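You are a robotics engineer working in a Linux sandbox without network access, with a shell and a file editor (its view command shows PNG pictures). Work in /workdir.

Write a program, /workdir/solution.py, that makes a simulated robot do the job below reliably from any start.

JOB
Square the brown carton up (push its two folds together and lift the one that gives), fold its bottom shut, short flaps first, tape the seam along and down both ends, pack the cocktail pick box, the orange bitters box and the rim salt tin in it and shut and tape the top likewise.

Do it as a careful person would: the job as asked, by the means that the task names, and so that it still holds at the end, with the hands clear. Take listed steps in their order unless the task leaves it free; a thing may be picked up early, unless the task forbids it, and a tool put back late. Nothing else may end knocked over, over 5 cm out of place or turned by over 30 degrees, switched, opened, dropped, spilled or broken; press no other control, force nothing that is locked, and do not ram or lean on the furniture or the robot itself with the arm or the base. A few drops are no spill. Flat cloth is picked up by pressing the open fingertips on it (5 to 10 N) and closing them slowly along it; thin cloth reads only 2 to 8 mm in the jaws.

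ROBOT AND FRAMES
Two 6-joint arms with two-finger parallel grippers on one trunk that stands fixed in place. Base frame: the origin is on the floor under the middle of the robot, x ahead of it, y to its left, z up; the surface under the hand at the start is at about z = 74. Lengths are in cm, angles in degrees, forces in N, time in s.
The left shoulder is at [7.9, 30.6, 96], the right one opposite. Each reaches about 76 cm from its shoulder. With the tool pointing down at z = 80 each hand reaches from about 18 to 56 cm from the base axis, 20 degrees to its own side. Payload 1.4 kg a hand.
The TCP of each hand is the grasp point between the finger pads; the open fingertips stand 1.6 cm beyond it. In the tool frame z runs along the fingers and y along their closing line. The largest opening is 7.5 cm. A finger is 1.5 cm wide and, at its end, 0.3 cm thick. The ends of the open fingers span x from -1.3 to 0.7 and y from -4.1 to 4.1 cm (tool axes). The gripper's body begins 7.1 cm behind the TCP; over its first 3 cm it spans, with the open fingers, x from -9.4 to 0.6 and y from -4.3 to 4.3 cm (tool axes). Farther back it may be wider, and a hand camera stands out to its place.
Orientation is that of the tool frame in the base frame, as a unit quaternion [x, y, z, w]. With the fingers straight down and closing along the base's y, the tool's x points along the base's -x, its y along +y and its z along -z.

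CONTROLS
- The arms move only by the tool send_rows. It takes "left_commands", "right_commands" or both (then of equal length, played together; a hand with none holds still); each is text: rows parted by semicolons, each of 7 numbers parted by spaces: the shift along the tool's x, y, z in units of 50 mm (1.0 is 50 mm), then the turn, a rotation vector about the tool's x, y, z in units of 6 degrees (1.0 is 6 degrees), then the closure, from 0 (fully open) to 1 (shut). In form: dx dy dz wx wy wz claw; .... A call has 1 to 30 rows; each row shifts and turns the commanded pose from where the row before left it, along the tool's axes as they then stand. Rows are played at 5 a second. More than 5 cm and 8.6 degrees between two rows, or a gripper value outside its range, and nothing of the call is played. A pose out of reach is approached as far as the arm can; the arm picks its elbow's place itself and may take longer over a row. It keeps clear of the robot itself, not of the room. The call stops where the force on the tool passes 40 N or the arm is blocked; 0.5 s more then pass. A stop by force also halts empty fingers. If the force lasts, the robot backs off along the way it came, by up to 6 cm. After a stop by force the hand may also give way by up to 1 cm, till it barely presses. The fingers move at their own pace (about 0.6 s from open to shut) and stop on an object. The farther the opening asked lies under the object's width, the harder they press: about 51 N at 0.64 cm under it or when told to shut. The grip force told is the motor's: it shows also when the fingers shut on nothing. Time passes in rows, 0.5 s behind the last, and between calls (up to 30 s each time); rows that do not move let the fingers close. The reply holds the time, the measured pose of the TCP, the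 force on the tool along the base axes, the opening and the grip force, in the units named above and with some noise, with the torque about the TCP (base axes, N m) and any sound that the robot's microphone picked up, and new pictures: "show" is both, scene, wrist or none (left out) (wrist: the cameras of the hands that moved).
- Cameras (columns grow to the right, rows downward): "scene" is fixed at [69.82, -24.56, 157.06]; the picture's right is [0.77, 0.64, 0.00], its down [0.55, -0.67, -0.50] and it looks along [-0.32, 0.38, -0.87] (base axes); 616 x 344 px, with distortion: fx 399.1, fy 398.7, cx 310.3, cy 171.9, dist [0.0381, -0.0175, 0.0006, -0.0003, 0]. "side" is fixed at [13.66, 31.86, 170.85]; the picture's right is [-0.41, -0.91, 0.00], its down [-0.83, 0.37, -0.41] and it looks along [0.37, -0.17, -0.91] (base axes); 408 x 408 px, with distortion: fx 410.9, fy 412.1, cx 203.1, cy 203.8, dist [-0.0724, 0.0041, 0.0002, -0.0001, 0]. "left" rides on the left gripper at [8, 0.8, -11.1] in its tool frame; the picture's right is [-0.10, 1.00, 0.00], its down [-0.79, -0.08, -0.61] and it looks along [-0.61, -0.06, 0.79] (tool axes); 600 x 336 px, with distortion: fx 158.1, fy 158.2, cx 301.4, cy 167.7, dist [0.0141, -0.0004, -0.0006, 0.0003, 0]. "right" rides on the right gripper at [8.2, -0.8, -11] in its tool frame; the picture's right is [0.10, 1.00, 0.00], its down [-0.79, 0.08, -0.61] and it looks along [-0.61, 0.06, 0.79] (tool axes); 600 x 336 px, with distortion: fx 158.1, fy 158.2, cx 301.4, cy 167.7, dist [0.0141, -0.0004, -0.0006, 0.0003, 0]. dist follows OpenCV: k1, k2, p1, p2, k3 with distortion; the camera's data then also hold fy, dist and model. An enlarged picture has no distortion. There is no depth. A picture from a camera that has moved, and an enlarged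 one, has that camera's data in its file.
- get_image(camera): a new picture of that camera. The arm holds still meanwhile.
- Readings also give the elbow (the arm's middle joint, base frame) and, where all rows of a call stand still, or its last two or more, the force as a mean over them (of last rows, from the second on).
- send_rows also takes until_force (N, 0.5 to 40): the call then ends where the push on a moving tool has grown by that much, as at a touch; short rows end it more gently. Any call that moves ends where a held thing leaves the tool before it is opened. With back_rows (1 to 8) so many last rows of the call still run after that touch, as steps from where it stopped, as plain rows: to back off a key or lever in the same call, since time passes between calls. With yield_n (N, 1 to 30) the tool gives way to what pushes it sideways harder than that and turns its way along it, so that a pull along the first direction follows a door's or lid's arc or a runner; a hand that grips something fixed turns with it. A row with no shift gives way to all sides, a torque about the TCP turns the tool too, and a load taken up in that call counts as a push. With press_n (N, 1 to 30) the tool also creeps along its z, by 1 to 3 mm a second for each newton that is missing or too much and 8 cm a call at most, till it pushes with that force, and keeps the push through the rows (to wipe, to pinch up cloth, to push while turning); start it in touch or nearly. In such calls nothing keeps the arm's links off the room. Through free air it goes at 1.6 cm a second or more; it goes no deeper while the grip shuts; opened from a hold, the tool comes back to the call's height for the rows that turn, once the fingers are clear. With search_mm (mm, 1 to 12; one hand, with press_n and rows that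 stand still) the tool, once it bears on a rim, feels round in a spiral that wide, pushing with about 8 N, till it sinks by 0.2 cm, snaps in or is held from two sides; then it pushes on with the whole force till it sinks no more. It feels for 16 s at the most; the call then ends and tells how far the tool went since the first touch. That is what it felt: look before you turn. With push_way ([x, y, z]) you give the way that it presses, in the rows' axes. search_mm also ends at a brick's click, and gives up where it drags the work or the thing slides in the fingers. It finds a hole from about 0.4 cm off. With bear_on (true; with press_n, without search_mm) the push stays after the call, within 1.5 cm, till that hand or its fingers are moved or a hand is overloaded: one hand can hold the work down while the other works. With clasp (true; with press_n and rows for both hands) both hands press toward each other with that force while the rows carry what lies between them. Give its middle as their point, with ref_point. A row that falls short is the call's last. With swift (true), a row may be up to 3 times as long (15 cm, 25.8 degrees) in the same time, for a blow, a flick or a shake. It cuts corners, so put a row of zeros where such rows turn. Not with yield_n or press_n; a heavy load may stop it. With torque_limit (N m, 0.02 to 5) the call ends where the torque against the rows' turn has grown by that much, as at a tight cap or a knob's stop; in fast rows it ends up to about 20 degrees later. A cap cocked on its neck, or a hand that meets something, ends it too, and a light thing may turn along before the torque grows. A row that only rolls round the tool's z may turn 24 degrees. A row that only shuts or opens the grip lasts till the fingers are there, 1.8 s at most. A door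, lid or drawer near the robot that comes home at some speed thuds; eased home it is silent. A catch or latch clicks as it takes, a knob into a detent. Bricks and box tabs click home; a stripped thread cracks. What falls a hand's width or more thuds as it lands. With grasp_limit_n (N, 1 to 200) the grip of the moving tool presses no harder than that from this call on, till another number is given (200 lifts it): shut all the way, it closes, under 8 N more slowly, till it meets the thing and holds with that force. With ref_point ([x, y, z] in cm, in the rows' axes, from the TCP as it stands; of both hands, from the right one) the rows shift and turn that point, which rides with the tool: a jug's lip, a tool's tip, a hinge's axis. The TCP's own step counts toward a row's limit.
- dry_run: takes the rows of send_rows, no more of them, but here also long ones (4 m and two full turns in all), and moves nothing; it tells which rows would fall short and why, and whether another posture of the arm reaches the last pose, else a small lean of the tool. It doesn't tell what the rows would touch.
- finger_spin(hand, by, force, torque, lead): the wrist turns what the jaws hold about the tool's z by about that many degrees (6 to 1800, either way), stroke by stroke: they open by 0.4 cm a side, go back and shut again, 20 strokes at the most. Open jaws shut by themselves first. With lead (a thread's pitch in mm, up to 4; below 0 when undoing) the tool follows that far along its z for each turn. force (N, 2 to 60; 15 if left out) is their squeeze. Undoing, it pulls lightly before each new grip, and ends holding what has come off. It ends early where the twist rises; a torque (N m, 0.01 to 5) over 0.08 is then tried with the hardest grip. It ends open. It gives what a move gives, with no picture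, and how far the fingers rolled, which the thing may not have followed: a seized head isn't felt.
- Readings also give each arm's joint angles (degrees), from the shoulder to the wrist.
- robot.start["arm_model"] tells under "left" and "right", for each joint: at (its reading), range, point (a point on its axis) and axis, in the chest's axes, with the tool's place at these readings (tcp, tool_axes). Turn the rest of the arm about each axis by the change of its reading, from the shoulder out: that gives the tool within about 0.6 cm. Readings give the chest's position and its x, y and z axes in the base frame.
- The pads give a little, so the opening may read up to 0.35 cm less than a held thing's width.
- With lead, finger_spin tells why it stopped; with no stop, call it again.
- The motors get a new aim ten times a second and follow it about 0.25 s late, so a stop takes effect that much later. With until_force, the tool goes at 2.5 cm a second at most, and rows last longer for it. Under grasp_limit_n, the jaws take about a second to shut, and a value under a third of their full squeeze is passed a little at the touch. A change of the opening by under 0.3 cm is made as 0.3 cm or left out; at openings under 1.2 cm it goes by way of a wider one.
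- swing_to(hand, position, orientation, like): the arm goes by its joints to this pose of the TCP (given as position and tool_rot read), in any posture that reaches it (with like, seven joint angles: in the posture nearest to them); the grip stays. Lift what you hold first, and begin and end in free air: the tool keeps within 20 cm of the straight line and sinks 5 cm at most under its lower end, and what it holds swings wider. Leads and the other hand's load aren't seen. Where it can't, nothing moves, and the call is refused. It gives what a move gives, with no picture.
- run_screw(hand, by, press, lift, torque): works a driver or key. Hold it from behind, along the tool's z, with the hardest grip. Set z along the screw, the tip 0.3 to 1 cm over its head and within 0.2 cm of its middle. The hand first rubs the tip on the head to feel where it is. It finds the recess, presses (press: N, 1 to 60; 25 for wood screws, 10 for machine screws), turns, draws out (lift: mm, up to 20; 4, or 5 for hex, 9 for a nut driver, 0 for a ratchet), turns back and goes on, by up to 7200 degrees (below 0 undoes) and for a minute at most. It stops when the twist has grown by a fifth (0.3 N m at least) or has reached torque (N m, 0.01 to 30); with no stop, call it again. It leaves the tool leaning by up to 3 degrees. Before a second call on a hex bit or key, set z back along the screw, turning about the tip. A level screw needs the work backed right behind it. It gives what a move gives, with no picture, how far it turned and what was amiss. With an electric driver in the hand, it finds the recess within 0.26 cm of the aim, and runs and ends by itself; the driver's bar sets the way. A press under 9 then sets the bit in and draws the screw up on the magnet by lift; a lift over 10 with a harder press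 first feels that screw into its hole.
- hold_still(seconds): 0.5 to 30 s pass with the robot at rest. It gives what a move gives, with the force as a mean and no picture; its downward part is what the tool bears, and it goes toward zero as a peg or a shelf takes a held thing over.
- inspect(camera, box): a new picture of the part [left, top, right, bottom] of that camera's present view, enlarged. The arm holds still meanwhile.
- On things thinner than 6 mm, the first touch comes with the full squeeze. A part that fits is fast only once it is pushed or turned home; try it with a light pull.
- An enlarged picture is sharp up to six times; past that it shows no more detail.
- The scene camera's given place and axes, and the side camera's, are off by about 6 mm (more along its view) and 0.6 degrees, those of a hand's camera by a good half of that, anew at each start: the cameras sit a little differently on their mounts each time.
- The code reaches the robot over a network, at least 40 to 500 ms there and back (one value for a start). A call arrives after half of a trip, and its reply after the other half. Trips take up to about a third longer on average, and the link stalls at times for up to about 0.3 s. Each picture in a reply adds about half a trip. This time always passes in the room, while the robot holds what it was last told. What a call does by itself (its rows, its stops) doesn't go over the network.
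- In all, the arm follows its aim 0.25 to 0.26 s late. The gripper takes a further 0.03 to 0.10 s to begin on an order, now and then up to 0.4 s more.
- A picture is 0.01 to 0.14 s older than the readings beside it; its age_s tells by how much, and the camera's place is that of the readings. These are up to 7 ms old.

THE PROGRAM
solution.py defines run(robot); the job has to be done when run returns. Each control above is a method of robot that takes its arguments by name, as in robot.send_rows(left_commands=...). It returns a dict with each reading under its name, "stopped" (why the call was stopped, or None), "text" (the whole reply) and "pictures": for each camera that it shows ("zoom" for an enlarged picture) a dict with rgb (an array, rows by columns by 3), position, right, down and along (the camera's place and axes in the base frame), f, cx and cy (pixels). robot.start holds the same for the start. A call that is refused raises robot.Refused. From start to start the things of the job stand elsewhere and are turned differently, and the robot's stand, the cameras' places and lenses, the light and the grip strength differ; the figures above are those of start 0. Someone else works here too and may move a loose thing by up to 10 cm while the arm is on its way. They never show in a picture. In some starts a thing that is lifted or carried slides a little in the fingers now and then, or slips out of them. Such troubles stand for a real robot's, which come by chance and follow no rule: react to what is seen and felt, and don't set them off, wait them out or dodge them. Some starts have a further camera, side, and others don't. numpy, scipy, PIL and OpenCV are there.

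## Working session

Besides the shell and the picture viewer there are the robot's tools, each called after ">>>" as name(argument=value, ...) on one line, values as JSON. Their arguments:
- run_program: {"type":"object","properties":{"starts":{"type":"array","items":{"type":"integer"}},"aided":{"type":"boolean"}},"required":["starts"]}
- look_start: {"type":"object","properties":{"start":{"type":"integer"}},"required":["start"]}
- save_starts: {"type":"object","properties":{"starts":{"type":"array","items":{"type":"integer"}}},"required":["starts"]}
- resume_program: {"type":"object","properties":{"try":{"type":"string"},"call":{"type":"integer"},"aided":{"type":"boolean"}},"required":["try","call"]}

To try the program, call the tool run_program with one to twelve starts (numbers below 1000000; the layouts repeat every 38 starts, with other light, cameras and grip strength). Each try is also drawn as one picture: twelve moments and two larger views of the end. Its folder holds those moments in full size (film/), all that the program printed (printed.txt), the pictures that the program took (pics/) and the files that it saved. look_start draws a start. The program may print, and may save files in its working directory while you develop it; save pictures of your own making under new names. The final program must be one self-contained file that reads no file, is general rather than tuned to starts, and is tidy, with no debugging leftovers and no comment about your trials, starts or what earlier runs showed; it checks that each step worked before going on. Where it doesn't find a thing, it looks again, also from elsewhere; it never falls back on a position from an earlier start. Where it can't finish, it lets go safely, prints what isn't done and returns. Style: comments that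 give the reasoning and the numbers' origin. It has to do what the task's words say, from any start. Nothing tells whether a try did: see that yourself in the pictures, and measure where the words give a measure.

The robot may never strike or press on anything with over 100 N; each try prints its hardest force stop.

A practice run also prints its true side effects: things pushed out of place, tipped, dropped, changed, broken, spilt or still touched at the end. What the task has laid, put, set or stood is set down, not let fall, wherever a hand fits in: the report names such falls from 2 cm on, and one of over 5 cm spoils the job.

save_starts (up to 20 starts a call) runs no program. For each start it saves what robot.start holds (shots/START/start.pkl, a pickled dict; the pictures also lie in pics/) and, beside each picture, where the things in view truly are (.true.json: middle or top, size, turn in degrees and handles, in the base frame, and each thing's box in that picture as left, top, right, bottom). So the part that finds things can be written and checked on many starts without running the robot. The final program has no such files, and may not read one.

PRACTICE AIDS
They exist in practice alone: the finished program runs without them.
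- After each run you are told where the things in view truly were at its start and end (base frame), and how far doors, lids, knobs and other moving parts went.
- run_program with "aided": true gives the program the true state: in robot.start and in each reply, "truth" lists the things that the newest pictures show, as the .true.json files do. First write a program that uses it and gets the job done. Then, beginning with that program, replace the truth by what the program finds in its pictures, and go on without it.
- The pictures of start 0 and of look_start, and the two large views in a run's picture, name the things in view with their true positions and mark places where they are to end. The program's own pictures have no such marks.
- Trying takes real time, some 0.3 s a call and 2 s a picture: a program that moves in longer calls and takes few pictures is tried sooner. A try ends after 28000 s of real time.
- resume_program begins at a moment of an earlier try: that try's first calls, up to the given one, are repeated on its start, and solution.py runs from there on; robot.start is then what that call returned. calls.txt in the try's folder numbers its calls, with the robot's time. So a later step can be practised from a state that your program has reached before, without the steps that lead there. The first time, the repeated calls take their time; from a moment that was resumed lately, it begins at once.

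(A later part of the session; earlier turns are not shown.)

```bash
cd /workdir; cat src/c_things.py src/i_carton.py
```

```text
# ---------------------------------------------------------------- the things
# A model is a list of (shape, pose). Colours are chromaticities as View computes them.

CARD, TAPE, RED = (.11, .13), (.23, .21), (.48, .02)
ORANGE, BLUE, GREEN, PAINT = (.3, .21), (-.07, -.17), (-.18, .09), (-.03, -.11)


class Shape:
    """A box, or with round_=True an upright cylinder, given by its half sizes."""

    def __init__(self, half, colour=None, round_=False):
        self.half, self.colour, self.round = vec(*half), colour, round_
        if colour is None:
            return
        if round_:
            a = np.arange(0, 360, 15)
            ring = np.stack([cos(a), sin(a), 0 * a], 1) * self.half
        else:
            ring = np.array([(1, 1, 0), (-1, 1, 0), (-1, -1, 0), (1, -1, 0)]) * self.half
        ahead, up = np.roll(ring, -1, 0), EZ * self.half
        sides = unit(np.cross(ahead - ring, EZ))
        samples = []
        for i, (a, b, side) in enumerate(zip(ring, ahead, sides)):
            for start, end, face in ((a + up, b + up, EZ), (a - up, b - up, -EZ),
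                                     (a - up, a + up, sides[i - 1])):
                count = round(norm(end - start) / .75)
                samples += [(start + (end - start) * (k + .5) / count, unit(end - start), side, face)
                            for k in range(count)]
        # Points along the edges, the edge's direction there, and the normals of its two faces.
        self.points, self.ways, self.face_a, self.face_b = np.array(samples).transpose(1, 0, 2)

    def distance(self, p):
        """How far outside it the points are, which are given as three rows."""
        d = np.abs(p) - np.float32(self.half[:, None])
        if self.round:
            d = np.stack([np.sqrt(p[0] ** 2 + p[1] ** 2) - float(self.half[0]), d[2]])
        return np.sqrt((np.maximum(d, 0) ** 2).sum(0)) + np.minimum(d.max(0), 0)

    def hit(self, eye, rays):
        """How far along each ray it is entered (inf if missed)."""
        with np.errstate(divide="ignore", invalid="ignore"):
            a, b = (-self.half - eye) / rays, (self.half - eye) / rays
            enter, leave = np.minimum(a, b), np.maximum(a, b)
            if self.round:
                square = dot(rays[:, :2], rays[:, :2])
                middle = -(rays[:, :2] @ eye[:2]) / square
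                chord = np.sqrt(middle ** 2 - (eye[:2] @ eye[:2] - self.half[0] ** 2) / square)
                enter[:, 0], leave[:, 0] = middle - chord, middle + chord
            enter, leave = enter.max(1), leave.min(1)
            return np.where((enter < leave) & (enter > 0), enter, np.inf)


def moved(t, model):
    return [(shape, t @ local) for shape, local in model]


def gaps(points, model):
    """How far each point is from the model. Beyond 11 cm that does not matter."""
    rows = np.ascontiguousarray(points.reshape(-1, 3).T, np.float32)
    nearest = np.full(rows.shape[1], 99, np.float32)
    for begun in range(0, len(nearest), 8000):
        some, part = rows[:, begun:begun + 8000], nearest[begun:begun + 8000]
        middle, half = (some.max(1) + some.min(1)) / 2, np.ptp(some, 1) / 2
        for shape, t in model:
            t = np.float32(t)
            if (np.abs((middle - place(t)) @ t[:3, :3]) - half @ np.abs(t[:3, :3]) - shape.half).max() < 11:
                np.minimum(part, shape.distance(t[:3, :3].T @ (some - t[:3, 3:])), out=part)
    return nearest.reshape(points.shape[:-1])


# The carton: 21 x 15 inside, card 0.35 thick. Its frame lies in its middle when it is square,
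# x across, y along its length and z toward the end that is being shut. The four walls are
# numbered counter-clockwise from the one at -x, so that the even ones are the long ones.
THICK, FLAP = .35, 7.66
HINGE = (5.05, 4.66, 5.05, 4.66)
WALLS = [Shape((THICK / 2, w, h), CARD) for w, h in zip((10.5, 7.5) * 2, HINGE)]
FLAPS = [Shape((THICK / 2, w, FLAP / 2), CARD) for w in (10.25, 7.2) * 2]
OPEN, SHUT = (0, 0, 0, 0), (90, 90, 90, 90)


def ahead_of_middle(opening):
    """How far wall 0 is shifted along the carton when that is not square."""
    return 7.5 * cos(opening) * EY


def corners(opening):
    """The inner corners, when the fold between walls 0 and 3 has opened by that angle."""
    a, b, across = vec(-7.5, 10.5, 0), vec(-7.5, -10.5, 0), 15 * vec(sin(opening), -cos(opening), 0)
    return np.array([a, b, b + across, a + across]) + ahead_of_middle(opening)


def wall_frame(i, opening=90):
    """In the middle of wall i, with x pointing into the carton."""
    ends = corners(opening)
    along = ends[(i + 1) % 4] - ends[i]
    return pose(ends[i] + along / 2) @ rz(angle(along[0], -along[1])) @ shift(-THICK / 2, 0, 0)


def flap_frame(i, fold, opening=90):
    """In the middle of upper flap i's hinge, with z toward its free edge."""
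    return wall_frame(i, opening) @ shift(0, 0, HINGE[i]) @ ry(fold)


def carton_model(opening=90, upper=OPEN, lower=OPEN):
    """Four walls, four upper flaps, four lower flaps."""
    walls = [wall_frame(i, opening) for i in range(4)]
    model = list(zip(WALLS, walls))
    for sign, folds in ((1, upper), (-1, lower)):
        model += [(FLAPS[i], walls[i] @ pose(sign * HINGE[i] * EZ) @ ry(sign * folds[i]) @ pose(sign * FLAP / 2 * EZ))
                  for i in range(4)]
    return model


LYING = shift(0, 0, 7.5 + THICK) @ ry(-90)  # from the table under wall 0 to the carton's frame

# The tape gun as it lies on its side: x toward its nose, y toward the side of its blade.
ROLLER, ROLLER_RADIUS, HANDLE_Y = vec(14.05, -5.2, 0), 1.2, -1.7
GUN = [(Shape((6, 1.05, 1.4), RED), shift(-9.3, HANDLE_Y, 0)),
       (Shape((3.7, 3.7, .05), RED, True), shift(3.3, .75, 2.45)),
       (Shape((5.5, 5.5, 2.6), round_=True), shift(3.3, .75, -.25)),
       (Shape((ROLLER_RADIUS, ROLLER_RADIUS, 2.7), round_=True), pose(ROLLER)),
       (Shape((4, 1.9, 2.7)), shift(9.7, -2.1, 0) @ rz(-35))]
CARTON, TAPE_GUN, GUN_BOARD, GIFT_BOARD, LEAFLET = "carton", "tape gun", "tape gun board", "gift board", "leaflet"
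PICKS, BITTERS, SALT = GOODS = ("cocktail pick box", "orange bitters box", "rim salt tin")
BOARD = .9
MODELS = {
    TAPE_GUN: GUN,
    GUN_BOARD: [(Shape((17, 8, BOARD / 2), CARD), pose())],
    GIFT_BOARD: [(Shape((8, 14, BOARD / 2), CARD), pose())],
    LEAFLET: [(Shape((.5, 22, 14.1)), shift(9.65 + 4.4 * side, 0, 13.2) @ ry(-20 * side)) for side in (-1, 1)],
    PICKS: [(Shape((6, 2.25, 1.1), BLUE), pose())],
    BITTERS: [(Shape((5.5, 2, 2), ORANGE), pose())],
    SALT: [(Shape((2.7, 2.7, 1.85), round_=True), pose()), (Shape((2.72, 2.72, 1.35), GREEN, True), shift(0, 0, -.55)),
           (Shape((2.35, 2.35, .05), GREEN, True), shift(0, 0, 1.85))],
}
BALLS = {
    TAPE_GUN: np.array([(3.3 + 3 * cos(a), .75 + 3 * sin(a), -.2, 2.9) for a in range(0, 360, 45)]
                       + beads((-14, HANDLE_Y, 0, 1.7), (-4, HANDLE_Y, 0, 1.7), 4) + [(9.5, -2, 0, 2.7), (13, -4.3, 0, 2.5)]),
    PICKS: np.array([(x, y, 0, 1.3) for x in np.linspace(-4.8, 4.8, 5) for y in (-1.1, 1.1)]),
    BITTERS: np.array(beads((-3.6, 0, 0, 2.2), (3.6, 0, 0, 2.2), 4)),
    SALT: np.array([(cos(a), sin(a), 0, 2) for a in range(0, 360, 90)]),
}
WIDTHS = {TAPE_GUN: 2.2, PICKS: 4.5, BITTERS: 4, SALT: 5.5}
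RESTS = {TAPE_GUN: 2.9, PICKS: 1.1, BITTERS: 2, SALT: 1.9}  # height of a thing's middle over its base
TURNS = {TAPE_GUN: range(0, 360, 10), PICKS: range(0, 180, 12), BITTERS: range(0, 180, 12), SALT: [0]}
# The beam that carries the arms and the mast on it.
TRUNK = [(Shape((12, 43, 3)), shift(4, 0, 82.4)), (Shape((6, 6, 45), round_=True), shift(-4.5, 0, 130))]
SHOULDER = {hand: [(Shape((5.3, 5.3, 9), round_=True), pose(MOUNT[hand] - EZ))] for hand in HANDS}
TABLE_TOP = [(Shape((150, 150, 10)), shift(0, 0, TABLE - 10))]
CEILING = [(Shape((150, 150, 10)), shift(0, 0, 150))]  # lamps hang above 140 cm
FLAT = moved(LYING, carton_model(2))


def beyond(direction, distance):
    """All that lies farther than the distance in that direction, as a part of a model."""
    return Shape((50, 200, 100)), rz(direction) @ shift(distance + 50, 0, 100)


# ---------------------------------------------------------------- keeping track of the carton

def set_carton(bench, frame=None, **folds):
    """Note where the carton is and how it is folded (the arguments of carton_model)."""
    bench.folds.update(folds)
    bench.models[CARTON] = carton_model(**bench.folds)
    if frame is not None:
        bench.poses[CARTON] = frame


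def turn_frame(bench, turn):
    """Count the carton's walls from its other side, if the turn is 180 degrees."""
    set_carton(bench, bench.poses[CARTON] @ rz(turn), upper=np.roll(bench.folds["upper"], turn // 90))


def pictures(bench):
    return [bench.rig.view(camera) for camera in (*bench.rig.seats, *HANDS)]


def look(bench, flaps=(), skew=1., alternatives=()):
    """Find the carton anew, with the angles of these upper flaps; skew is the doubt about its squareness.

    The alternatives are other ways in which it may stand or be folded. A flap seen against the
    carton has no outline, so an alternative has to match clearly better than what is expected.
    """
    views, others, results = pictures(bench), bench.solids(CARTON), []
    spread = [2, 2, 8, skew] + [10 if i in flaps else .01 for i in range(4)]

    def try_out(frame, opening, upper, lower, doubt=.05):
        x, share, count = fit(lambda x: moved(slid(frame, x), carton_model(opening + x[3], upper + x[4:], lower)),
                              spread, views, others)
        results.append((share * (count > 40) - doubt, slid(frame, x), dict(opening=opening + x[3], upper=upper + x[4:], lower=lower)))

    states = [{"frame": bench.poses[CARTON], **bench.folds, **change} for change in (dict(doubt=0), *alternatives)]
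    for state in states:
        try_out(**state)
    for state in states:
        if max(map(first, results)) < .55:
            level = pose(r=state["frame"][:3, :3])
            model = moved(level, carton_model(state["opening"], state["upper"], state["lower"]))
            for guess in guesses(model, views, place(state["frame"]), 22, range(-88, 89, 8), others):
                try_out(**state | dict(frame=guess @ level))
    if flaps:  # every fold gets its turn in the place that was found
        found = max(results, key=first)[1]
        for state in states:
            try_out(**state | dict(frame=found))
    share, frame, folds = max(results, key=first)
    note('look', vec(*map(first, results)) * 10, (place(frame) - place(bench.poses[CARTON]))[:2], folds['opening'], folds['upper'][list(flaps)], cerr(frame, folds['opening']))
    if share < .35:
        raise Trouble("the carton does not look as it should")
    set_carton(bench, frame, **folds)
    return views


def lowest(frames, points):
    return at(frames, points)[..., 2].min(-1)


def resting(bench, frame):
    return shift(0, 0, TABLE - lowest(frame, edge_points(bench.models[CARTON]))) @ frame


def spots(bench, frame, turns):
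    """Places where the carton, level as in this frame and turned by the turns, stands free; the nearest first."""
    x, y, turn = choices(range(20, 63, 3), range(-45, 46, 3), turns)
    frames = shift(x, y, frame[2, 3]) @ rz(turn) @ pose(r=frame[:3, :3])
    frames = frames[np.argsort(norm(place(frames) - place(frame)) + np.abs(wrap(turn)) / 8)]
    frames = frames[steady(bench, frames)]
    return frames[carton_room(bench, frames) > 2]


def steady(bench, frames):
    return gaps(at(frames, edge_points(bench.models[CARTON][:4])[::4]), bench.off_table).min(-1) > 0


def carton_room(bench, frames, model=None):
    return gaps(at(frames, edge_points(model or bench.models[CARTON])[::5]), bench.solids(CARTON) + bench.walls + TRUNK).min(-1)


def best_of(candidates, judges, good=.85):
    """The candidate whose worst merit is highest, and that merit. The longer the search, the less counts as good."""
    best, judges = (None, ENOUGH), list(judges)
    for tried, candidate in enumerate(candidates):
        worst = 1
        for judge in judges:
            worst = min(worst, judge(candidate))
            if worst <= best[1]:
                judges.insert(0, judges.pop(judges.index(judge)))  # it is likely to turn down the next one too
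                break
        else:
            best = candidate, worst
        if best[1] >= max(good - tried / 4000, ENOUGH + .1):
            break
    return best


def best_plan(bench, stroke, frames, hands=HANDS, **options):
    """The merit of the best plan for either hand, and that plan, in a tuple."""
    plans = [plan for hand in hands for plan in bench.plans(hand, stroke, frames, **options)[:1]]
    best = max(plans, key=lambda plan: plan.merit + plan.liking, default=None)
    return (best.merit, (best,)) if best else (-1, ())


def both_plans(bench, strokes, frames, most=60):
    """The merit of the best plans for the left and the right hand's stroke, and those plans."""
    right = bench.plans(RIGHT, strokes[1], frames, most=most)
    return best_pair(right and bench.plans(LEFT, strokes[0], frames, most=most), right)


def begin(bench, planner, what, **doubts):
    """Bring the hands to the carton, and see that it has stayed put meanwhile. Returns their plans."""
    for _ in range(4):
        frame = bench.poses[CARTON]
        merit, plans = planner(frame)
        if not plans:
            raise Trouble(f"the hands cannot get at the carton to {what}")
        note(what, merit, [plan.hand for plan in plans])
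        bench.ready(*plans)
        look(bench, **doubts)
        change = bench.poses[CARTON] @ inv(frame)
        if max(norm(place(change @ t) - place(t)) for _, t in moved(frame, bench.models[CARTON])) < 1.2:
            for plan in plans:
                plan.frames = change @ plan.frames
            return plans
    raise Trouble("the carton does not stay put")


# ---------------------------------------------------------------- carrying the carton

CARRYING = np.array([0, 1] + 10 * [2] + [1, 0])  # step by step: clear of the carton, at it, holding it


def tips_at(x, y, z, turn):
    """The tool, turned so, with the fingertips at that point."""
    return shift(x, y, z) @ turn @ pose(-TIP)


def braced(bench):
    """Until flaps are folded in, a few newtons on its walls shear the carton flat."""
    return max(*bench.folds["upper"], *bench.folds["lower"]) > 60


def pinch(bench, wall):
    """Both open fingertips press a wall; about a single one the carton would swivel."""
    around, tilt, flip = choices(range(0, 360, 15), (30, 42, 54, 66, 78, 90), (0, 180))
    turn, frame = rx(around) @ ry(-tilt) @ rz(flip) @ DOWN, wall_frame(wall, bench.folds["opening"])
    return Stroke(table_of([frame @ tips_at(-gap, 0, .5 * len(bench.packed), turn) for gap in (2.5, .2, .2)])[:, CARRYING],
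                  len(CARRYING) * [bench.models[CARTON]], 6., np.outer((10 + 2 * len(bench.packed)) * (CARRYING == 2), frame[:3, 0]))


def by_the_flap(bench, flap):
    """The jaws come down on a flap that stands up."""
    frame = flap_frame(flap, bench.folds["upper"][flap], bench.folds["opening"])
    y, slant, flip = choices((-4, 0, 4), range(-48, 49, 8), (90, 270))
    tools = [frame @ tips_at(0, y, FLAP - 2.2 + height, rx(slant) @ rz(flip) @ DOWN) for height in (4.5, 0, 0)]
    scene = [part for i, part in enumerate(bench.models[CARTON]) if i != 4 + flap]
    return Stroke(table_of(tools)[:, CARRYING], len(CARRYING) * [scene], 3.5 * (CARRYING < 2), touching=0,
                  liking=-np.abs(y) / 50 - np.abs(slant) / 400)


def carrier(bench):
    """The planner for taking the carton from one frame to another.

    Once braced, it is carried between both hands. Before that, one hand leads it by a flap, from
    which it sags onto the table.
    """
    points = edge_points(bench.models[CARTON])
    pinches = [pinch(bench, wall) for wall in range(4) if braced(bench)]
    grips = [by_the_flap(bench, flap) for flap in (1, 3) if not pinches]

    def plan(start, goal):
        way = np.concatenate([[start], between(start, goal, 7)])
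        for height in (1, 7) if pinches else [.5]:
            lifted = shift(0, 0, TABLE + height - lowest(way, points)) @ way
            if carton_room(bench, lifted).min() > min(1, carton_room(bench, start) - .1):
                frames = np.concatenate([3 * [start], lifted, 3 * [shift(0, 0, -.15) @ goal]])
                return max([both_plans(bench, (pinches[wall], pinches[wall - 2]), frames) for wall in range(len(pinches))]
                           + [best_plan(bench, grip, frames) for grip in grips], key=liked)
        return -1, ()
    return plan


def carry(bench, planner):
    plans = begin(bench, planner, "carry it")
    with bench.attempt():
        bench.play(plans, STEPS[:2], speed=4)
        bench.play(plans, STEPS[2:3], speed=3, rest=6, grasp_limit_n=20)
        note(ctruth())
        bench.play(plans, STEPS[3:-3], speed=8)
        note(ctruth())
        bench.play(plans, STEPS[-3:-2], speed=4)
        bench.play(plans, STEPS[-2:-1], speed=4, rest=4)
        bench.play(plans, STEPS[-1:])
    start, goal = bench.poses[CARTON], resting(bench, plans[0].frames[-1])
    set_carton(bench, goal)
    look(bench, skew=5, alternatives=[dict(frame=start)])


def next_stop(bench, carrying, goal):
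    """Where the wrists cannot turn the carton as far as the goal in one go, it is set down on the way."""
    frame = bench.poses[CARTON]
    legs = [lambda stop: carrying(frame, stop)[0], lambda stop: carrying(stop, goal)[0]]
    if legs[0](goal) > .3:
        return goal
    stops = spots(bench, between(frame, goal, 2)[0], range(-40, 41, 5))[:1500]
    stop, _ = best_of(stops, legs, .6)
    return best_of(stops, legs[:1], FAIR)[0] if stop is None else stop


def position(bench, planning):
    """Unless a step can be done where the carton is, carry it to where it can. planning(bench) is its planner."""
    for _ in range(5):
        frame, planner, carrying = bench.poses[CARTON], planning(bench), carrier(bench)
        if (merit := planner(frame)[0]) > FAIR:
            break
        goal, better = best_of(spots(bench, frame, range(-90, 91, 10)),
                               [lambda goal: planner(goal)[0], lambda goal: carrying(goal, goal)[0] + .2], .7)
        note('position', merit, better, goal is not None and (place(goal)[:2], round(heading(goal, 1) - 90), round(heading(frame, 1) - 90)))
        if goal is None or better < merit + .1:
            break
        if (stop := next_stop(bench, carrying, goal)) is None:
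            break
        carry(bench, lambda start: carrying(start, stop))
    return planning(bench)


def tipping(bench):
    """The planner for a quarter turn about the carton's length that raises the end which is to be shut."""
    carrying = carrier(bench)

    def plan(frame):
        goals = resting(bench, frame @ ry(vec(90, -90)))
        return max([carrying(frame, goal) for goal in goals if goal[2, 2] > frame[2, 2] + .5 and steady(bench, goal)],
                   key=liked, default=(-1, ()))
    return plan


def stand_up(bench):
    for _ in range(8):
        if bench.poses[CARTON][2, 2] > .5:
            return
        carry(bench, position(bench, tipping))
    raise Trouble("the carton does not stand up")
```

```bash
cd /workdir; cat src/k_fold.py src/z_job.py; cat dev/hook.py; cat dev/s1.py dev/B dev/C
```

```text
# ---------------------------------------------------------------- folding
# These strokes are laid out at a flap's hinge, with x pointing into the carton and z up.

# The shut fingers are a pyramid. These are its edges, from the tip.
RIDGES = np.array([(x, y, -3.9) for x in (0, -4.4) for y in (-1.4, 1.4)])
CREASE = (35, 22, 35, 22)  # N cm that hold a flap shut
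OVERLAP = 2.2  # how far from a flap's edge it is touched
LEVEL, CREASED, DUCKED = 93, 156, 112  # how far a long flap is folded, a short one, and one that is held down under a long one
LETTING_GO = 3  # the number of steps in which a fold ends


def hinge_frame(flap, opening=90):
    return wall_frame(flap, opening) @ shift(0, 0, HINGE[flap])


def folded(folds, flap, fold):
    return [fold if i == flap else other for i, other in enumerate(folds)]


def springs_to(depth):
    """Where a flap comes to rest after it has been held at that angle for some seconds."""
    return .6 * depth


def any_way(tilts):
    """Turns of the tool, with its axis so far from straight down."""
    toward, tilt, roll = choices(range(0, 360, 30), tilts, range(0, 360, 30))
    return rz(toward) @ ry(tilt) @ rz(roll) @ DOWN


def leaning(turn):
    """How far the fingers' foremost ridge leans toward +x."""
    ridges = at(turn, RIDGES)
    return angle(ridges[..., 0], ridges[..., 2]).max(-1)


def folding(flap, depth, opening, upper, lower, places=(-3, 0, 3)):
    """The strokes that fold a flap down to depth degrees: one for the flap, one that backs the opposite wall.

    Far past level, the jaws straddle the wall and nip the flap against it.
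    """
    start, rest, straddle = min(upper[flap], 0), springs_to(depth), depth > 135
    folds = [start, start, *np.linspace(start, depth, int((depth - start) / 13) + 2), max(rest, 80), rest, rest]
    if straddle:
        lean, last, pitch, flip, y = choices((-25, 0, 25, 45), (-8, 0, 8), range(-48, 49, 12), (90, 270), (-4.5, -2, 0, 2, 4.5))
        upright = rx(pitch) @ rz(flip) @ DOWN
    else:
        upright = any_way((8, 22, 36, 50, 65))
        way, lean, y = choices(range(len(upright)), (-25, 0, 25), places)
        upright, last = upright[way.astype(int)], 0
    hinge, opposite, tools, widths, forces = hinge_frame(flap, opening), hinge_frame(flap - 2, opening), [], [], []
    for step, fold in enumerate(folds):
        pushing, off = 1 < step < len(folds) - LETTING_GO, 2.2 * (step in (0, 1, len(folds) - 1))
        share = np.interp(fold, (20, 80), (0, 1)) if step < len(folds) - LETTING_GO else 1
        turn = ry(share * last + (1 - share) * lean) @ upright
        # A ridge that leans over the flap meets its edge before the tip meets its face.
        slope = 90 - np.clip(leaning(turn), fold, max(fold, 80))
        x, _, z = at(ry(fold), (-.3, 0, FLAP)) + at(ry(max(fold, 30)), -off * EX)
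        widths.append(straddle * np.interp(fold, (100, 130, 165), (6.6, 4.4, 1.3)))
        overlap = np.interp(fold, (100, 155), (OVERLAP, 4))
        x, z = x - overlap * cos(slope), z - overlap * sin(slope)
        inner = np.sign(turn[:, 0, 1]) * widths[-1] / 2
        tools.append(hinge @ tips_at(x, y, z, turn) @ shift(0, -inner, 0))
        forces.append(pushing * CREASE[flap] * min(.2 + (fold - start) / 70, 1) / (FLAP - overlap) * at(ry(fold), EX))
    scenes = [carton_model(opening, folded(upper, flap, fold), lower) for fold in folds]
    push = Stroke(table_of(tools), scenes, widths, forces @ hinge[:3, :3].T, touching=6, lines=y - np.median(y),
                  liking=-np.abs(y) / 40 - np.abs(last) / 80 - np.abs(lean) / 400)
    turn, offs = any_way((10, 30, 50, 70)), [2.5] + (len(folds) - 2) * [.6] + [2.5]
    way, y = choices(np.flatnonzero(leaning(turn) < 36), np.unique(y))
    turn = turn[way.astype(int)]
    hook = np.tan(np.radians(np.maximum(leaning(turn), 0)))
    back = Stroke(table_of([opposite @ tips_at(-off - 2 * hook, -y, -2, turn) for off in offs]), scenes, touching=6, lines=y,
                  liking=-hook / 3, forces=np.outer(np.maximum(np.array(forces)[:, 0], 0), opposite[:3, 0]))
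    return push, back


def ducking(flap, y, back):
    """Back the wall opposite a long flap with one finger, while the other holds down the short flap at y."""
    pitch, lean, yaw, flip = choices(range(20, 71, 7), (-20, -10, 0, 10), (-20, -10, 0, 10, 20), (90, 270))
    turn = ry(lean) @ rz(yaw) @ rx(np.sign(y) * pitch) @ rz(flip) @ DOWN
    stages = np.array([0, 1] + (len(back.scenes) - 4) * [2] + [1, 0])  # straight down at last, or the carton is dragged along
    low = HINGE[1] - HINGE[0] + at(ry(DUCKED), (-.3, 0, 10.7 - abs(y)))[2]
    tools = [hinge_frame(flap - 2) @ tips_at(*tip, turn) @ shift(0, -2 * np.sign(turn[:, 0, 1]), 0)
             for tip in ((2, -1.7 * y, 3.5), (2.4, -y, 2), (3.2, -y, low))]
    return Stroke(table_of(tools)[:, stages], back.scenes, 4., back.forces - np.outer(stages == 2, 6 * EZ),
                  touching=7, slack=.3, liking=-np.abs(lean) / 60 - np.abs(yaw) / 100)


def pinning(flap, scenes):
    """Press a long flap shut, and with it the short ones. The carton is then held by its friction on the table."""
    turn = any_way((8, 22, 36, 50))
    turn = turn[leaning(turn) < 36]
    folds = np.array([28, 65] + (len(scenes) - 4) * [90] + [65, 28])
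    return Stroke(table_of([hinge_frame(flap) @ tips_at(*at(ry(fold), (-.3, 0, 4)), turn) for fold in folds]), scenes,
                  forces=np.outer(np.interp(folds, (55, 90), (0, 13)), -EZ), touching=4)


def either_way(bench, strokes, frame):
    """The merit of the best plans for two strokes, whichever hand takes which, and those plans."""
    return max([both_plans(bench, strokes[::way], frame) for way in (1, -1)], key=liked)


def fold_planner(bench, flap, depth):
    """Over the tall goods, short flap 3 cannot be creased far enough to stay down by itself."""
    if flap % 2 or not bench.packed:
        push, back = folding(flap, depth, **bench.folds)
    elif is_down(bench, flap - 2, LEVEL):
        push, back = folding(flap, depth, **bench.folds, places=[0])
        back = pinning(flap - 2, back.scenes)
    else:
        y = 7.2 * (1 - flap)
        push, back = folding(flap, depth, 90, folded(bench.folds["upper"], 3, DUCKED), SHUT, [.9 * y])
        back = ducking(flap, y, back)
    return lambda frame: either_way(bench, (push, back), frame)


def is_down(bench, flap, depth):
    return bench.folds["upper"][flap] > min(springs_to(depth) - 14, 50)  # lower down, its angle hardly shows


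def fold_down(bench, flap, depth):
    """Fold a flap, and tell whether it has stayed down."""
    plans = begin(bench, position(bench, lambda bench: fold_planner(bench, flap, depth)), "fold it")
    with bench.attempt():
        bench.play(plans, STEPS[:-LETTING_GO])
        bench.rig.robot.hold_still(seconds=7)  # the crease sets with time
        note(ctruth())
        bench.play(plans, STEPS[-LETTING_GO:])
    upper = bench.folds["upper"]
    kept = upper if flap % 2 else np.maximum(upper, (0, 88, 0, 88))  # a long flap keeps the short ones down
    set_carton(bench, upper=folded(kept, flap, springs_to(depth)))
    look(bench, [flap], 6, [dict(upper=folded(upper, flap, fold)) for fold in (3, 25)])
    return is_down(bench, flap, depth)


def fold_pair(bench, depths):
    """Fold two opposite flaps to their depths, the handier one first."""
    tight = 2 * (bench.folds["opening"] < 90)  # the long flap toward which short flap 1 is skewed
    flaps = sorted(depths, key=lambda flap: (flap == tight) / 2 - fold_planner(bench, flap, depths[flap])(bench.poses[CARTON])[0])
    return all(fold_down(bench, flap, depths[flap]) for flap in flaps)


def fold_shut(bench):
    """The long flaps jam on short ones that stand up at all, so these are creased as far as the goods allow."""
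    for _ in range(5):
        standing = {flap: LEVEL for flap in (0, 2) if not is_down(bench, flap, LEVEL)}
        if len(standing) < 2 or fold_pair(bench, {1: 150, 3: 116} if bench.packed else {1: CREASED, 3: CREASED}):
            if fold_pair(bench, standing):
                return
    raise Trouble("a flap does not stay folded")


def turn_over(bench):
    if bench.folds["lower"] == OPEN:
        set_carton(bench, bench.poses[CARTON] @ ry(180), opening=180 - bench.folds["opening"], upper=OPEN, lower=SHUT)
    stand_up(bench)


# ---------------------------------------------------------------- the job

JOB = [("find the things", survey),
       ("square the carton up", square_up),
       ("fold its bottom shut", fold_shut),
       ("tape the bottom", tape_seam),
       ("turn it over", turn_over),
       *[(f"pack the {name}", functools.partial(put_in, name=name)) for name in GOODS],
       ("fold its top shut", fold_shut),
       ("tape the top", tape_seam),
       ("put the tape gun back", put_gun_back)]


def persist(bench, step):
    """Do a step, taking stock after each mishap. Returns the last mishap if it cannot be done."""
    mishap = None
    for _ in range(4):
        try:
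            if mishap and step is not survey:
                empty_hands(bench)
                bench.draw_back()
                look(bench)
            step(bench)
            return None
        except (Trouble, bench.rig.robot.Refused) as reason:
            note('MISHAP', repr(reason), where())
            mishap = reason
            bench.rig.take_up()
    return mishap


def run(robot):
    bench = Bench(Rig(robot))
    for done, (_, step) in enumerate(JOB):
        if mishap := persist(bench, step):
            with contextlib.suppress(Trouble, robot.Refused):
                empty_hands(bench)
            print(f"Stopped: {mishap}. Not done: " + "; ".join(what for what, _ in JOB[done:]))
            break
    if CARTON in bench.poses:
        bench.draw_back()


# ================= dev hook
import pickle, base64, traceback, time as _time, sys as _sys, io as _io
np.set_printoptions(precision=1, suppress=True, linewidth=220)
_LOG = []
class Spy:
    def __init__(s, robot, n=0):
        s.r, s.n, s.start, s.Refused, s.truth, s.now, s.calls = robot, n, robot.start, robot.Refused, {}, {}, []
        s.take(robot.start)
    def take(s, r):
        s.now = {t['name']: t for t in r.get('truth', [])}; s.truth.update(s.now)
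    def __getattr__(s, k):
        f = getattr(s.r, k)
        def g(**kw):
            s.n += 1
            r = f(**kw); s.take(r)
            s.calls.append((s.n, k, {a: b for a, b in r.items() if a not in ('pictures', 'text')}))
            if r.get('heard'): note('   heard', r['heard'])
            return r
        return g
def note(*a):
    _LOG.append('%d ' % SPY.n + ' '.join('%.2f' % x if isinstance(x, float) else str(x) for x in a))
def ctruth():
    T = SPY.now
    a = lambda k: '%d' % round(T['brown carton ' + k]['now']) if 'brown carton ' + k in T else '-'
    c = T.get('brown carton', {})
    return ' '.join(str(x) for x in ['|C', *c.get('centre', []), 'y', c.get('yaw'), 't', c.get('tilt'), 'W', a('left wall'), 'b', *[a(k + ' bottom flap') for k in ('left', 'right', 'front', 'back')], 't', *[a(k + ' top flap') for k in ('left', 'right', 'front', 'back')]])
class _P(pickle.Pickler):
    def persistent_id(s, o):
        if isinstance(o, Spy): return 'SPY'
        if isinstance(o, type) and globals().get(o.__name__) is o and o.__module__ == __name__: return o.__name__
class _U(pickle.Unpickler):
    def persistent_load(s, k): return globals()[k]
def dumps(o):
    b = _io.BytesIO(); _P(b).dump(o); return b.getvalue()
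def loads(b): return _U(_io.BytesIO(b)).load()
def checkpoint(bench, name):
    note('== checkpoint', name); open(f'cp_{name}_{SPY.n}.pkl', 'wb').write(dumps(bench))
def zoom(bench, cam, P, half):
    v = bench.rig.view(cam); u, w = v.project(np.array(P, float)); r = half * v.focus[0] / norm(P - place(v.eye)); H, W = v.rgb.shape[:2]
    SPY.inspect(camera=cam, box=[int(max(u - r, 0)), int(max(w - r, 0)), int(min(u + r, W)), int(min(w + r, H))])
VIEWS = []
_view = Rig.view
def view_(s, *a, **k):
    v = _view(s, *a, **k); v.raw = np.uint8(v.rgb.clip(0, 255)); v.call = SPY.n; v.truth = dict(SPY.now); w = View.__new__(View); w.__dict__.update(v.__dict__, rgb=None, chroma=None); VIEWS.append(w); return v
Rig.view = view_
def run(robot):
    global SPY
    SPY = Spy(robot, CALL)
    try:
        if STATE:
            bench = loads(base64.b64decode(STATE))
            for o, k, v in ((bench, 'held', {}), (bench, 'packed', {}), (bench, 'homes', {}), (bench.rig, 'borne', {h: [] for h in HANDS})): o.__dict__.setdefault(k, v)
        else:
            bench = Bench(Rig(SPY))
        main(bench)
    except Exception:
        note('FAIL', ' < '.join('%s:%d' % (f.name, f.lineno) for f in traceback.extract_tb(_sys.exc_info()[2])[:0:-1]), repr(_sys.exc_info()[1]))
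    finally:
        for v in VIEWS: v.rgb = cv2.imencode('.png', v.raw)[1]; v.chroma = v.raw = None
        open('views.pkl', 'wb').write(dumps(VIEWS)); open('end.pkl', 'wb').write(dumps(bench))
        open('log.txt', 'w').write('\n'.join(_LOG) + '\n'); pickle.dump((SPY.calls, SPY.truth), open('calls.pkl', 'wb'))
def cerr(frame, opening):
    T = SPY.now; W = np.array([place(frame @ wall_frame(i, opening)) for i in range(4)]); out = []
    for k in ('brown carton', 'brown carton back wall', 'brown carton left wall', 'brown carton right wall'):
        if k in T: d = W - T[k]['centre']; out.append(d[norm(d).argmin()])
    return 'err %s %.1f ' % (np.mean(out, 0), norm(np.array(out)).max()) + ctruth() if out else ''
def trace(bench, plans, a, b, every=1, frame=None, speed=5):
    for i in range(a, b, every):
        j = min(i + every, b); bench.play(plans, STEPS[i:j], speed)
        R = (bench.poses[CARTON] if frame is None else frame)[:3, :3]
        note(j - 1, *[(at(bench.rig.tool(p.hand), p.stroke.touch) - at(p.frames[j - 1] @ p.tools[j - 1], p.stroke.touch)) @ R for p in plans], ctruth())
def terr(name, t):
    T = SPY.now.get('red tape gun' if name == TAPE_GUN else name) or SPY.now.get(name)
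    return 'err %s %.1f' % (place(t) - T['centre'], wrap(2 * (heading(t) - T.get('yaw', 0))) / 2) if T else ''
_position = position
def position(bench, planning):
    open(f'cp_at{SPY.n}_{SPY.n}.pkl', 'wb').write(dumps(bench)); return _position(bench, planning)
def fine(bench, plans, a, n, frame=None):
    """from step a-1 to a in n parts"""
    K = bench.poses[CARTON]
    for s in np.linspace(0, 1, n + 1)[1:]:
        mix = lambda t: t[a - 1] * (1 - s) + t[a] * s
        bench.rig.move({p.hand: [mix(bench.postures(p))] for p in plans}, 5, {p.hand: [(p.stroke.touch, p.frames[a][:3, :3] @ mix(p.stroke.forces))] for p in plans}, {p.hand: mix(p.stroke.widths) for p in plans})
        note(*[at(inv(K) @ bench.rig.tool(p.hand), p.stroke.touch) for p in plans], ctruth())
def where():
    return ' < '.join('%s:%d' % (f.name, f.lineno) for f in traceback.extract_tb(_sys.exc_info()[2])[:0:-1])
def job(bench, a=0, b=99):
    rig = bench.rig; t0 = _time.time()
    if FROM:
        rig.reply = SPY.start; a = bench.__dict__.get('stage', a)
    for i, (what, step) in list(enumerate(JOB))[a:b]:
        bench.stage = i; open(f'cp_s{i}_{SPY.n}.pkl', 'wb').write(dumps(bench)); note(f'== s{i}', what, '%.0fs' % (_time.time() - t0), 'cpu %.0f' % _time.process_time())
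        if mishap := persist(bench, step):
            note('GAVE UP', what, mishap); break
    else: note('DONE %.0fs' % (_time.time() - t0))
    bench.draw_back()
    for c in bench.rig.seats: zoom(bench, c, place(bench.poses[CARTON]), 17)
def main(bench): job(bench,0,2)
#!/usr/bin/env python3
"""B exp.py [run checkpoint]: src + hook + exp -> solution.py"""
import sys,glob,base64
s=''.join(open(f).read() for f in sorted(glob.glob('/workdir/src/*.py')))+open('/workdir/dev/hook.py').read()
state,call=None,0
if len(sys.argv)>2:
    f=sorted(glob.glob(f'/workdir/runs/{sys.argv[2]}*/cp_{sys.argv[3]}_*.pkl'))[-1];state=base64.b64encode(open(f,'rb').read());call=int(f[:-4].split('_')[-1]);print(f)
s+=f'STATE={state!r}\nCALL={call}\nFROM={(sys.argv[3] if state else None)!r}\n'+open('/workdir/dev/'+sys.argv[1]).read()
compile(s,'s','exec');open('/workdir/solution.py','w').write(s)
#!/usr/bin/env python3
"""C run from to: hands' tips and carton truth per call"""
import sys;sys.path.insert(0,'/workdir/dev')
from lib import *
calls,_=pickle.load(open(sorted(glob.glob('/workdir/runs/'+sys.argv[1]+'*/calls.pkl'))[-1],'rb'));b=load(sys.argv[1]+'*/end.pkl')
np.set_printoptions(precision=1)
for n,k,r in calls:
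    if 'left_position' not in r or not int(sys.argv[2])<=n<=int(sys.argv[3]): continue
    b.rig.reply=r;T={t['name']:t for t in r.get('truth',[])};c=T.get('brown carton',{})
    a = lambda k: '%d' % round(T['brown carton ' + k]['now']) if 'brown carton ' + k in T else '-'
    f=lambda v:','.join('%.1f'%x for x in v)
    print(n,*[x for h in HANDS for x in (f(at(b.rig.tool(h),TIP)),'F%d,%d,%d'%tuple(r[h+'_ft_force']))],'C',f(c.get('centre',[])),'y%s t%s'%(c.get('yaw',''),c.get('tilt','')),'W'+a('left wall'),*[a(k+e+' flap') for e in(' bottom',' top') for k in ('left', 'right', 'front', 'back') if len(sys.argv)>4],(r.get('stopped') or '')[11:25])
```

```bash
cd /workdir/dev; for s in 15 5 14; do echo "== $s"; ./W 069_start$s 64 115 | cut -c1-200; done
```

```text
== 15
67 cocktail pick box 0.63
67 rim salt tin 0.47
67 orange bitters box 0.69
67 tape gun 0.71
67 == s1 square the carton up 169s cpu 23
67 slide 0.26 1 [32.4 0.3 81.8] [38. 0. 81.8]
67 slide it 1.00 ['left']
79 look [8.5 2.1] [-1. -0.2] 2.16 0.6 |C W 2
79 stand 0.86 [35. 3. 86.7] -13.68
79 square it up 1.00 
88 felt left -0.11 [-2.4, 11.3, 18.7]
88 felt right 0.12 [-0.5, -1.8, 9.0]
90 |C 35.1 7.2 74.2 y -79.0 t 0 W 34
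93 |C 34.3 4.6 82.8 y -82.0 t 54 W 135
94 BLOCKED stopped in row 27 (left hand): the force on the tool passed its limit at 46 N (the readings are from after th
100 look [ 0.9 1.7 -0.5 1.4 -0.5 1.7 1. 1.3 1.8 3. 3. 2.7 0. 2.1 1. -0.5 2.9 0.8 -0.5 0.8 0.4 1.8 0.6 0.3 -0.5] [-3.8 7.
100 MISHAP Trouble('the carton does not look as it should') look:1304 < open_out:1680 < square_up:1686
106 look [1.3 2.3 0. 1.1 0. ] [-10.8 9.7] 1.92 20.8 |C 31.8 14.8 84.9 y 85.0 t 92 W 92
106 MISHAP Trouble('the carton does not look as it should') look:1304
112 look [1.4 2.3 0. 1.3 0. ] [-10.8 9.7] 2.18 20.7 |C 31.8 14.8 84.9 y 85.0 t 92 W 92
112 MISHAP Trouble('the carton does not look as it should') look:1304
== 5
65 cocktail pick box 0.60
65 rim salt tin 0.51
65 orange bitters box 0.55
65 tape gun 0.61
65 == s1 square the carton up 176s cpu 24
65 slide -1 0.65 [36.3 3.2 81.8] [35. 6. 81.8]
65 slide it 1.00 ['left']
77 look [8.5 8.1] [ 0.6 -1.4] 1.82 0.4 |C W 2
77 slide -1 0.68 [35.6 4.7 81.8] [35. 6. 81.8]
77 slide it 1.00 ['left']
88 look [8.7 8.2] [ 0.5 -1.2] 1.80 0.3 |C W 2
88 slide -1 0.68 [35.5 4.8 81.8] [35. 6. 81.8]
88 slide it 1.00 ['left']
99 look [8.6 8.1] [ 0.4 -1. ] 1.78 0.4 |C W 2
99 slide 0.25 0.69 [35.4 5. 81.8] [35. 6. 81.8]
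99 slide it 1.00 ['left']
110 look [9.1 8.6] [ 0.4 -0.9] 1.80 0.3 |C W 2
110 stand 0.99 [35. 6. 86.7] -9.40
110 square it up 0.31 
== 14
64 cocktail pick box 0.75
64 rim salt tin 0.48
64 orange bitters box 0.74
64 tape gun 0.42
64 == s1 square the carton up 188s cpu 24
64 slide 0.29 1 [49.7 9.9 81.8] [44. 9. 81.8]
64 slide it 1.00 ['left']
76 look [8.7 8.3] [2.5 0.2] 2.35 0.7 |C W 2
76 stand 0.30 [47. 9. 86.7] -14.68
76 square it up 0.34 
85 felt left -0.10 [-8.5, 4.8, 12.0]
85 felt right 0.03 [-3.4, -3.2, 9.9]
87 |C 45.0 17.5 76.3 y -79.0 t 11 W 2
93 look [8.4 1.5 7.9 3.6] [0. 0.4] 2.18 0.7 |C 44.9 17.6 74.2 y -79.0 t 0 W 2
93 stand 0.30 [47. 9. 86.7] -14.89
93 square it up 0.38 
100 felt left -0.07 [-4.5, 3.5, 7.2]
100 felt right -0.01 [-3.8, -6.3, 11.1]
102 |C 44.7 17.5 74.2 y -78.0 t 0 W 33
105 |C 46.7 9.5 81.4 y -84.0 t 44 W 135
106 |C 39.3 9.2 86.6 y -133.0 t 90 W 135
112 look [ 0. 6.8 -0.5 -0.5 -0.5] [ 0.3 -1. ] 99.02 0.7 |C 39.0 11.1 86.6 y -112.0 t 90 W 99
112 == s2 fold its bottom shut 419s cpu 66
112 fold it 0.71 
```

```bash
cd /workdir/dev; ./C 069_start15 72 100; echo; ./C 069_start5 72 96
```

```text
74 31.6,0.5,75.0 F-4,2,23 30.0,-33.2,103.3 F0,0,1 C  y t W2 
75 37.9,-0.0,77.4 F0,0,0 30.0,-33.2,103.3 F1,0,1 C  y t W2 
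80 38.0,-0.1,77.5 F0,0,0 29.9,-33.1,103.2 F0,0,1 C  y t W2 
81 39.4,19.0,77.7 F2,-1,-1 29.9,-33.1,103.2 F0,0,0 C  y t W2 
82 31.1,18.7,76.7 F1,0,-1 29.9,-33.1,103.2 F1,0,1 C  y t W2 
83 31.1,18.8,76.7 F0,0,-1 38.7,-19.9,76.9 F-3,0,1 C  y t W2 
88 31.3,18.5,74.0 F-2,11,18 38.8,-19.8,74.3 F0,-1,9 C 35.0,7.0,74.2 y-79.0 t0 W2 
89 31.7,17.2,74.2 F-3,8,0 38.2,-16.9,80.1 F2,-10,0 C 35.0,7.2,74.2 y-79.0 t0 W23 
90 31.7,17.2,74.2 F-1,5,0 38.2,-15.7,82.7 F0,-5,0 C 35.1,7.2,74.2 y-79.0 t0 W34 
91 32.4,14.1,84.0 F0,2,-2 35.7,-3.0,89.5 F0,-1,0 C 35.6,5.2,79.2 y-79.0 t29 W125 
92 32.5,11.3,88.8 F-2,11,-3 35.4,-2.5,90.5 F2,-11,4 C 35.6,4.4,81.6 y-78.0 t45 W135 
93 32.2,10.1,89.6 F0,1,0 32.4,-3.6,91.0 F1,-2,3 C 34.3,4.6,82.8 y-82.0 t54 W135 
94 36.9,9.1,98.2 F0,1,4 35.2,-3.4,94.6 F2,0,1 C 35.2,13.8,84.8 y81.0 t97 W97 row 27 (left h
95 22.6,13.3,101.6 F0,0,0 35.2,-3.5,94.4 F0,0,0 C 31.8,14.8,84.9 y85.0 t92 W92 
96 22.6,13.3,101.6 F1,0,0 23.4,-13.0,103.1 F1,1,0 C 31.8,14.8,84.9 y85.0 t92 W92 

72 35.7,3.2,75.1 F-2,-1,19 30.3,-33.1,103.2 F0,0,1 C  y t W2 
73 34.8,6.1,77.4 F-1,1,0 30.3,-33.1,103.2 F1,0,1 C  y t W2 
78 35.5,4.5,77.6 F-1,3,0 30.3,-33.1,103.2 F0,0,1 C  y t W2 
83 35.1,4.6,75.1 F-3,0,18 30.3,-33.1,103.2 F1,0,0 C  y t W2 
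84 34.8,6.0,77.3 F0,0,0 30.3,-33.1,103.2 F1,0,1 C  y t W2 
89 35.5,4.7,77.6 F-1,0,1 30.3,-33.1,103.2 F1,0,1 C  y t W2 
94 35.0,4.7,75.1 F-4,0,18 30.3,-33.1,103.2 F1,0,1 C  y t W2 
95 34.8,6.0,77.3 F0,0,-1 30.3,-33.1,103.2 F1,0,0 C  y t W2 
```

```bash
cd /workdir; ls runs/069_start15* runs/069_start15*/film | head -70; cd dev; ./C 069_start14 100 108; echo; ./C 069_start5 117 128; echo; ./C 068_start2 0 200 | tail -14
```

```text
runs/069_start15:
calls.pkl
calls.txt
cp_s0_0.pkl
cp_s1_67.pkl
end.pkl
film
film.png
log.txt
pics
printed.txt
solution.py
views.pkl

runs/069_start15/film:
00_0s.png
01_14s.png
02_37s.png
03_64s.png
04_88s.png
05_116s.png
06_145s.png
07_178s.png
08_206s.png
09_241s.png
10_260s.png
11_272s.png
100 40.9,28.7,74.3 F-4,3,7 47.6,-10.3,74.1 F-3,-6,11 C 44.9,17.6,74.2 y-79.0 t0 W2 
101 40.8,26.9,74.4 F-2,12,1 47.5,-7.9,79.3 F6,-12,2 C 44.7,17.3,74.2 y-78.0 t0 W19 
102 40.9,27.3,74.4 F-1,7,0 47.0,-6.4,82.6 F3,-6,0 C 44.7,17.5,74.2 y-78.0 t0 W33 
103 41.3,25.6,80.6 F1,1,-2 44.4,6.6,89.4 F1,0,1 C 44.9,16.1,77.4 y-79.0 t18 W115 
104 41.3,21.2,88.3 F-2,12,-4 45.0,6.4,89.7 F6,-9,3 C 45.5,14.3,81.2 y-79.0 t41 W135 
105 44.4,16.5,88.8 F-3,11,0 45.1,1.2,89.9 F-1,-12,2 C 46.7,9.5,81.4 y-84.0 t44 W135 
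106 46.6,16.0,91.2 F-3,22,19 47.3,2.0,91.4 F2,-21,21 C 39.3,9.2,86.6 y-133.0 t90 W135 
107 44.4,20.1,87.0 F3,0,0 49.9,-2.2,87.4 F-5,0,0 C 38.9,10.7,86.6 y-119.0 t90 W109 
108 41.3,24.4,87.1 F0,0,0 53.1,-6.3,87.4 F2,0,0 C 39.0,11.1,86.6 y-112.0 t90 W99 

119 31.4,24.2,74.0 F-1,5,8 35.6,-14.3,74.3 F-4,-3,16 C 35.0,12.6,74.2 y-84.0 t0 W2 
120 31.5,22.8,74.3 F-2,14,0 35.2,-11.9,79.6 F3,-14,1 C 35.2,12.8,74.2 y-85.0 t0 W20 
121 31.6,22.9,74.2 F-1,4,0 35.0,-10.4,83.1 F0,-5,1 C 35.2,12.7,74.2 y-85.0 t0 W35 
122 31.7,21.1,81.3 F0,3,-3 33.5,2.4,89.8 F2,0,1 C 34.5,11.4,77.9 y-84.0 t20 W115 
123 32.3,17.0,88.5 F-1,13,-4 33.7,2.1,89.9 F2,-13,1 C 34.7,9.6,81.4 y-84.0 t42 W135 
124 32.6,13.6,89.0 F0,11,0 33.7,-1.8,89.8 F0,-10,2 C 35.4,6.5,81.5 y-82.0 t44 W135 
125 33.9,13.1,91.9 F0,5,3 35.1,-1.0,92.3 F1,-4,2 C 27.6,5.2,86.6 y-129.0 t90 W135 row 29 (left h
126 24.0,13.7,102.5 F1,0,0 35.2,-0.9,92.0 F0,0,1 C 23.6,11.9,89.4 y-106.0 t96 W98 
127 24.0,13.7,102.5 F0,0,0 22.0,-10.7,102.5 F1,1,0 C 22.0,-1.3,84.6 y-89.0 t27 W85 

68 32.5,15.5,76.8 F0,0,1 43.0,-22.4,77.1 F0,-1,0 C 37.1,4.4,74.2 y-74.0 t0 W2 
73 32.2,15.4,73.9 F-3,11,13 43.1,-22.3,74.3 F-4,-3,12 C 37.1,4.4,74.2 y-74.0 t0 W2 
74 32.6,14.0,74.3 F-1,11,0 42.1,-19.6,80.0 F4,-12,0 C 37.3,4.4,74.2 y-74.0 t0 W22 
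75 32.5,14.0,74.2 F-1,8,0 41.9,-18.3,82.9 F4,-5,1 C 37.3,4.4,74.2 y-74.0 t0 W34 
76 33.4,12.1,82.0 F0,1,-3 38.1,-5.8,89.6 F2,0,0 C 37.3,3.0,78.2 y-72.0 t22 W118 
77 34.1,8.5,88.4 F-3,11,-3 38.2,-5.9,89.8 F4,-10,2 C 37.6,1.5,81.2 y-73.0 t42 W135 
78 36.0,8.0,88.4 F1,11,1 36.2,-7.5,89.8 F0,-12,1 C 38.1,0.2,81.3 y-84.0 t42 W135 
79 36.1,8.0,88.4 F0,12,1 35.8,-7.5,89.9 F0,-13,1 C 36.2,0.0,81.3 y-90.0 t42 W135 
80 36.9,7.8,95.1 F-1,10,0 36.5,-7.8,94.9 F-2,-11,0 C 30.5,0.6,90.2 y-129.0 t63 W135 
81 38.2,7.8,88.6 F-2,10,0 37.7,-7.9,88.4 F-3,-11,0 C 30.1,0.6,88.2 y-139.0 t88 W135 
82 35.8,11.5,88.8 F2,0,-1 40.4,-11.6,88.8 F-2,0,0 C 30.1,1.7,86.6 y-119.0 t90 W107 
83 33.4,15.7,88.5 F0,0,-1 43.1,-15.6,88.8 F-4,0,0 C 30.4,1.9,86.6 y-114.0 t90 W99 
88 24.3,13.0,102.8 F0,0,-2 43.1,-15.6,88.8 F-2,0,0 C 30.4,1.9,86.6 y-114.0 t90 W- 
89 24.3,13.0,102.8 F0,1,-1 23.1,-13.2,102.7 F2,1,2 C 30.4,1.9,86.6 y-114.0 t90 W99 
```

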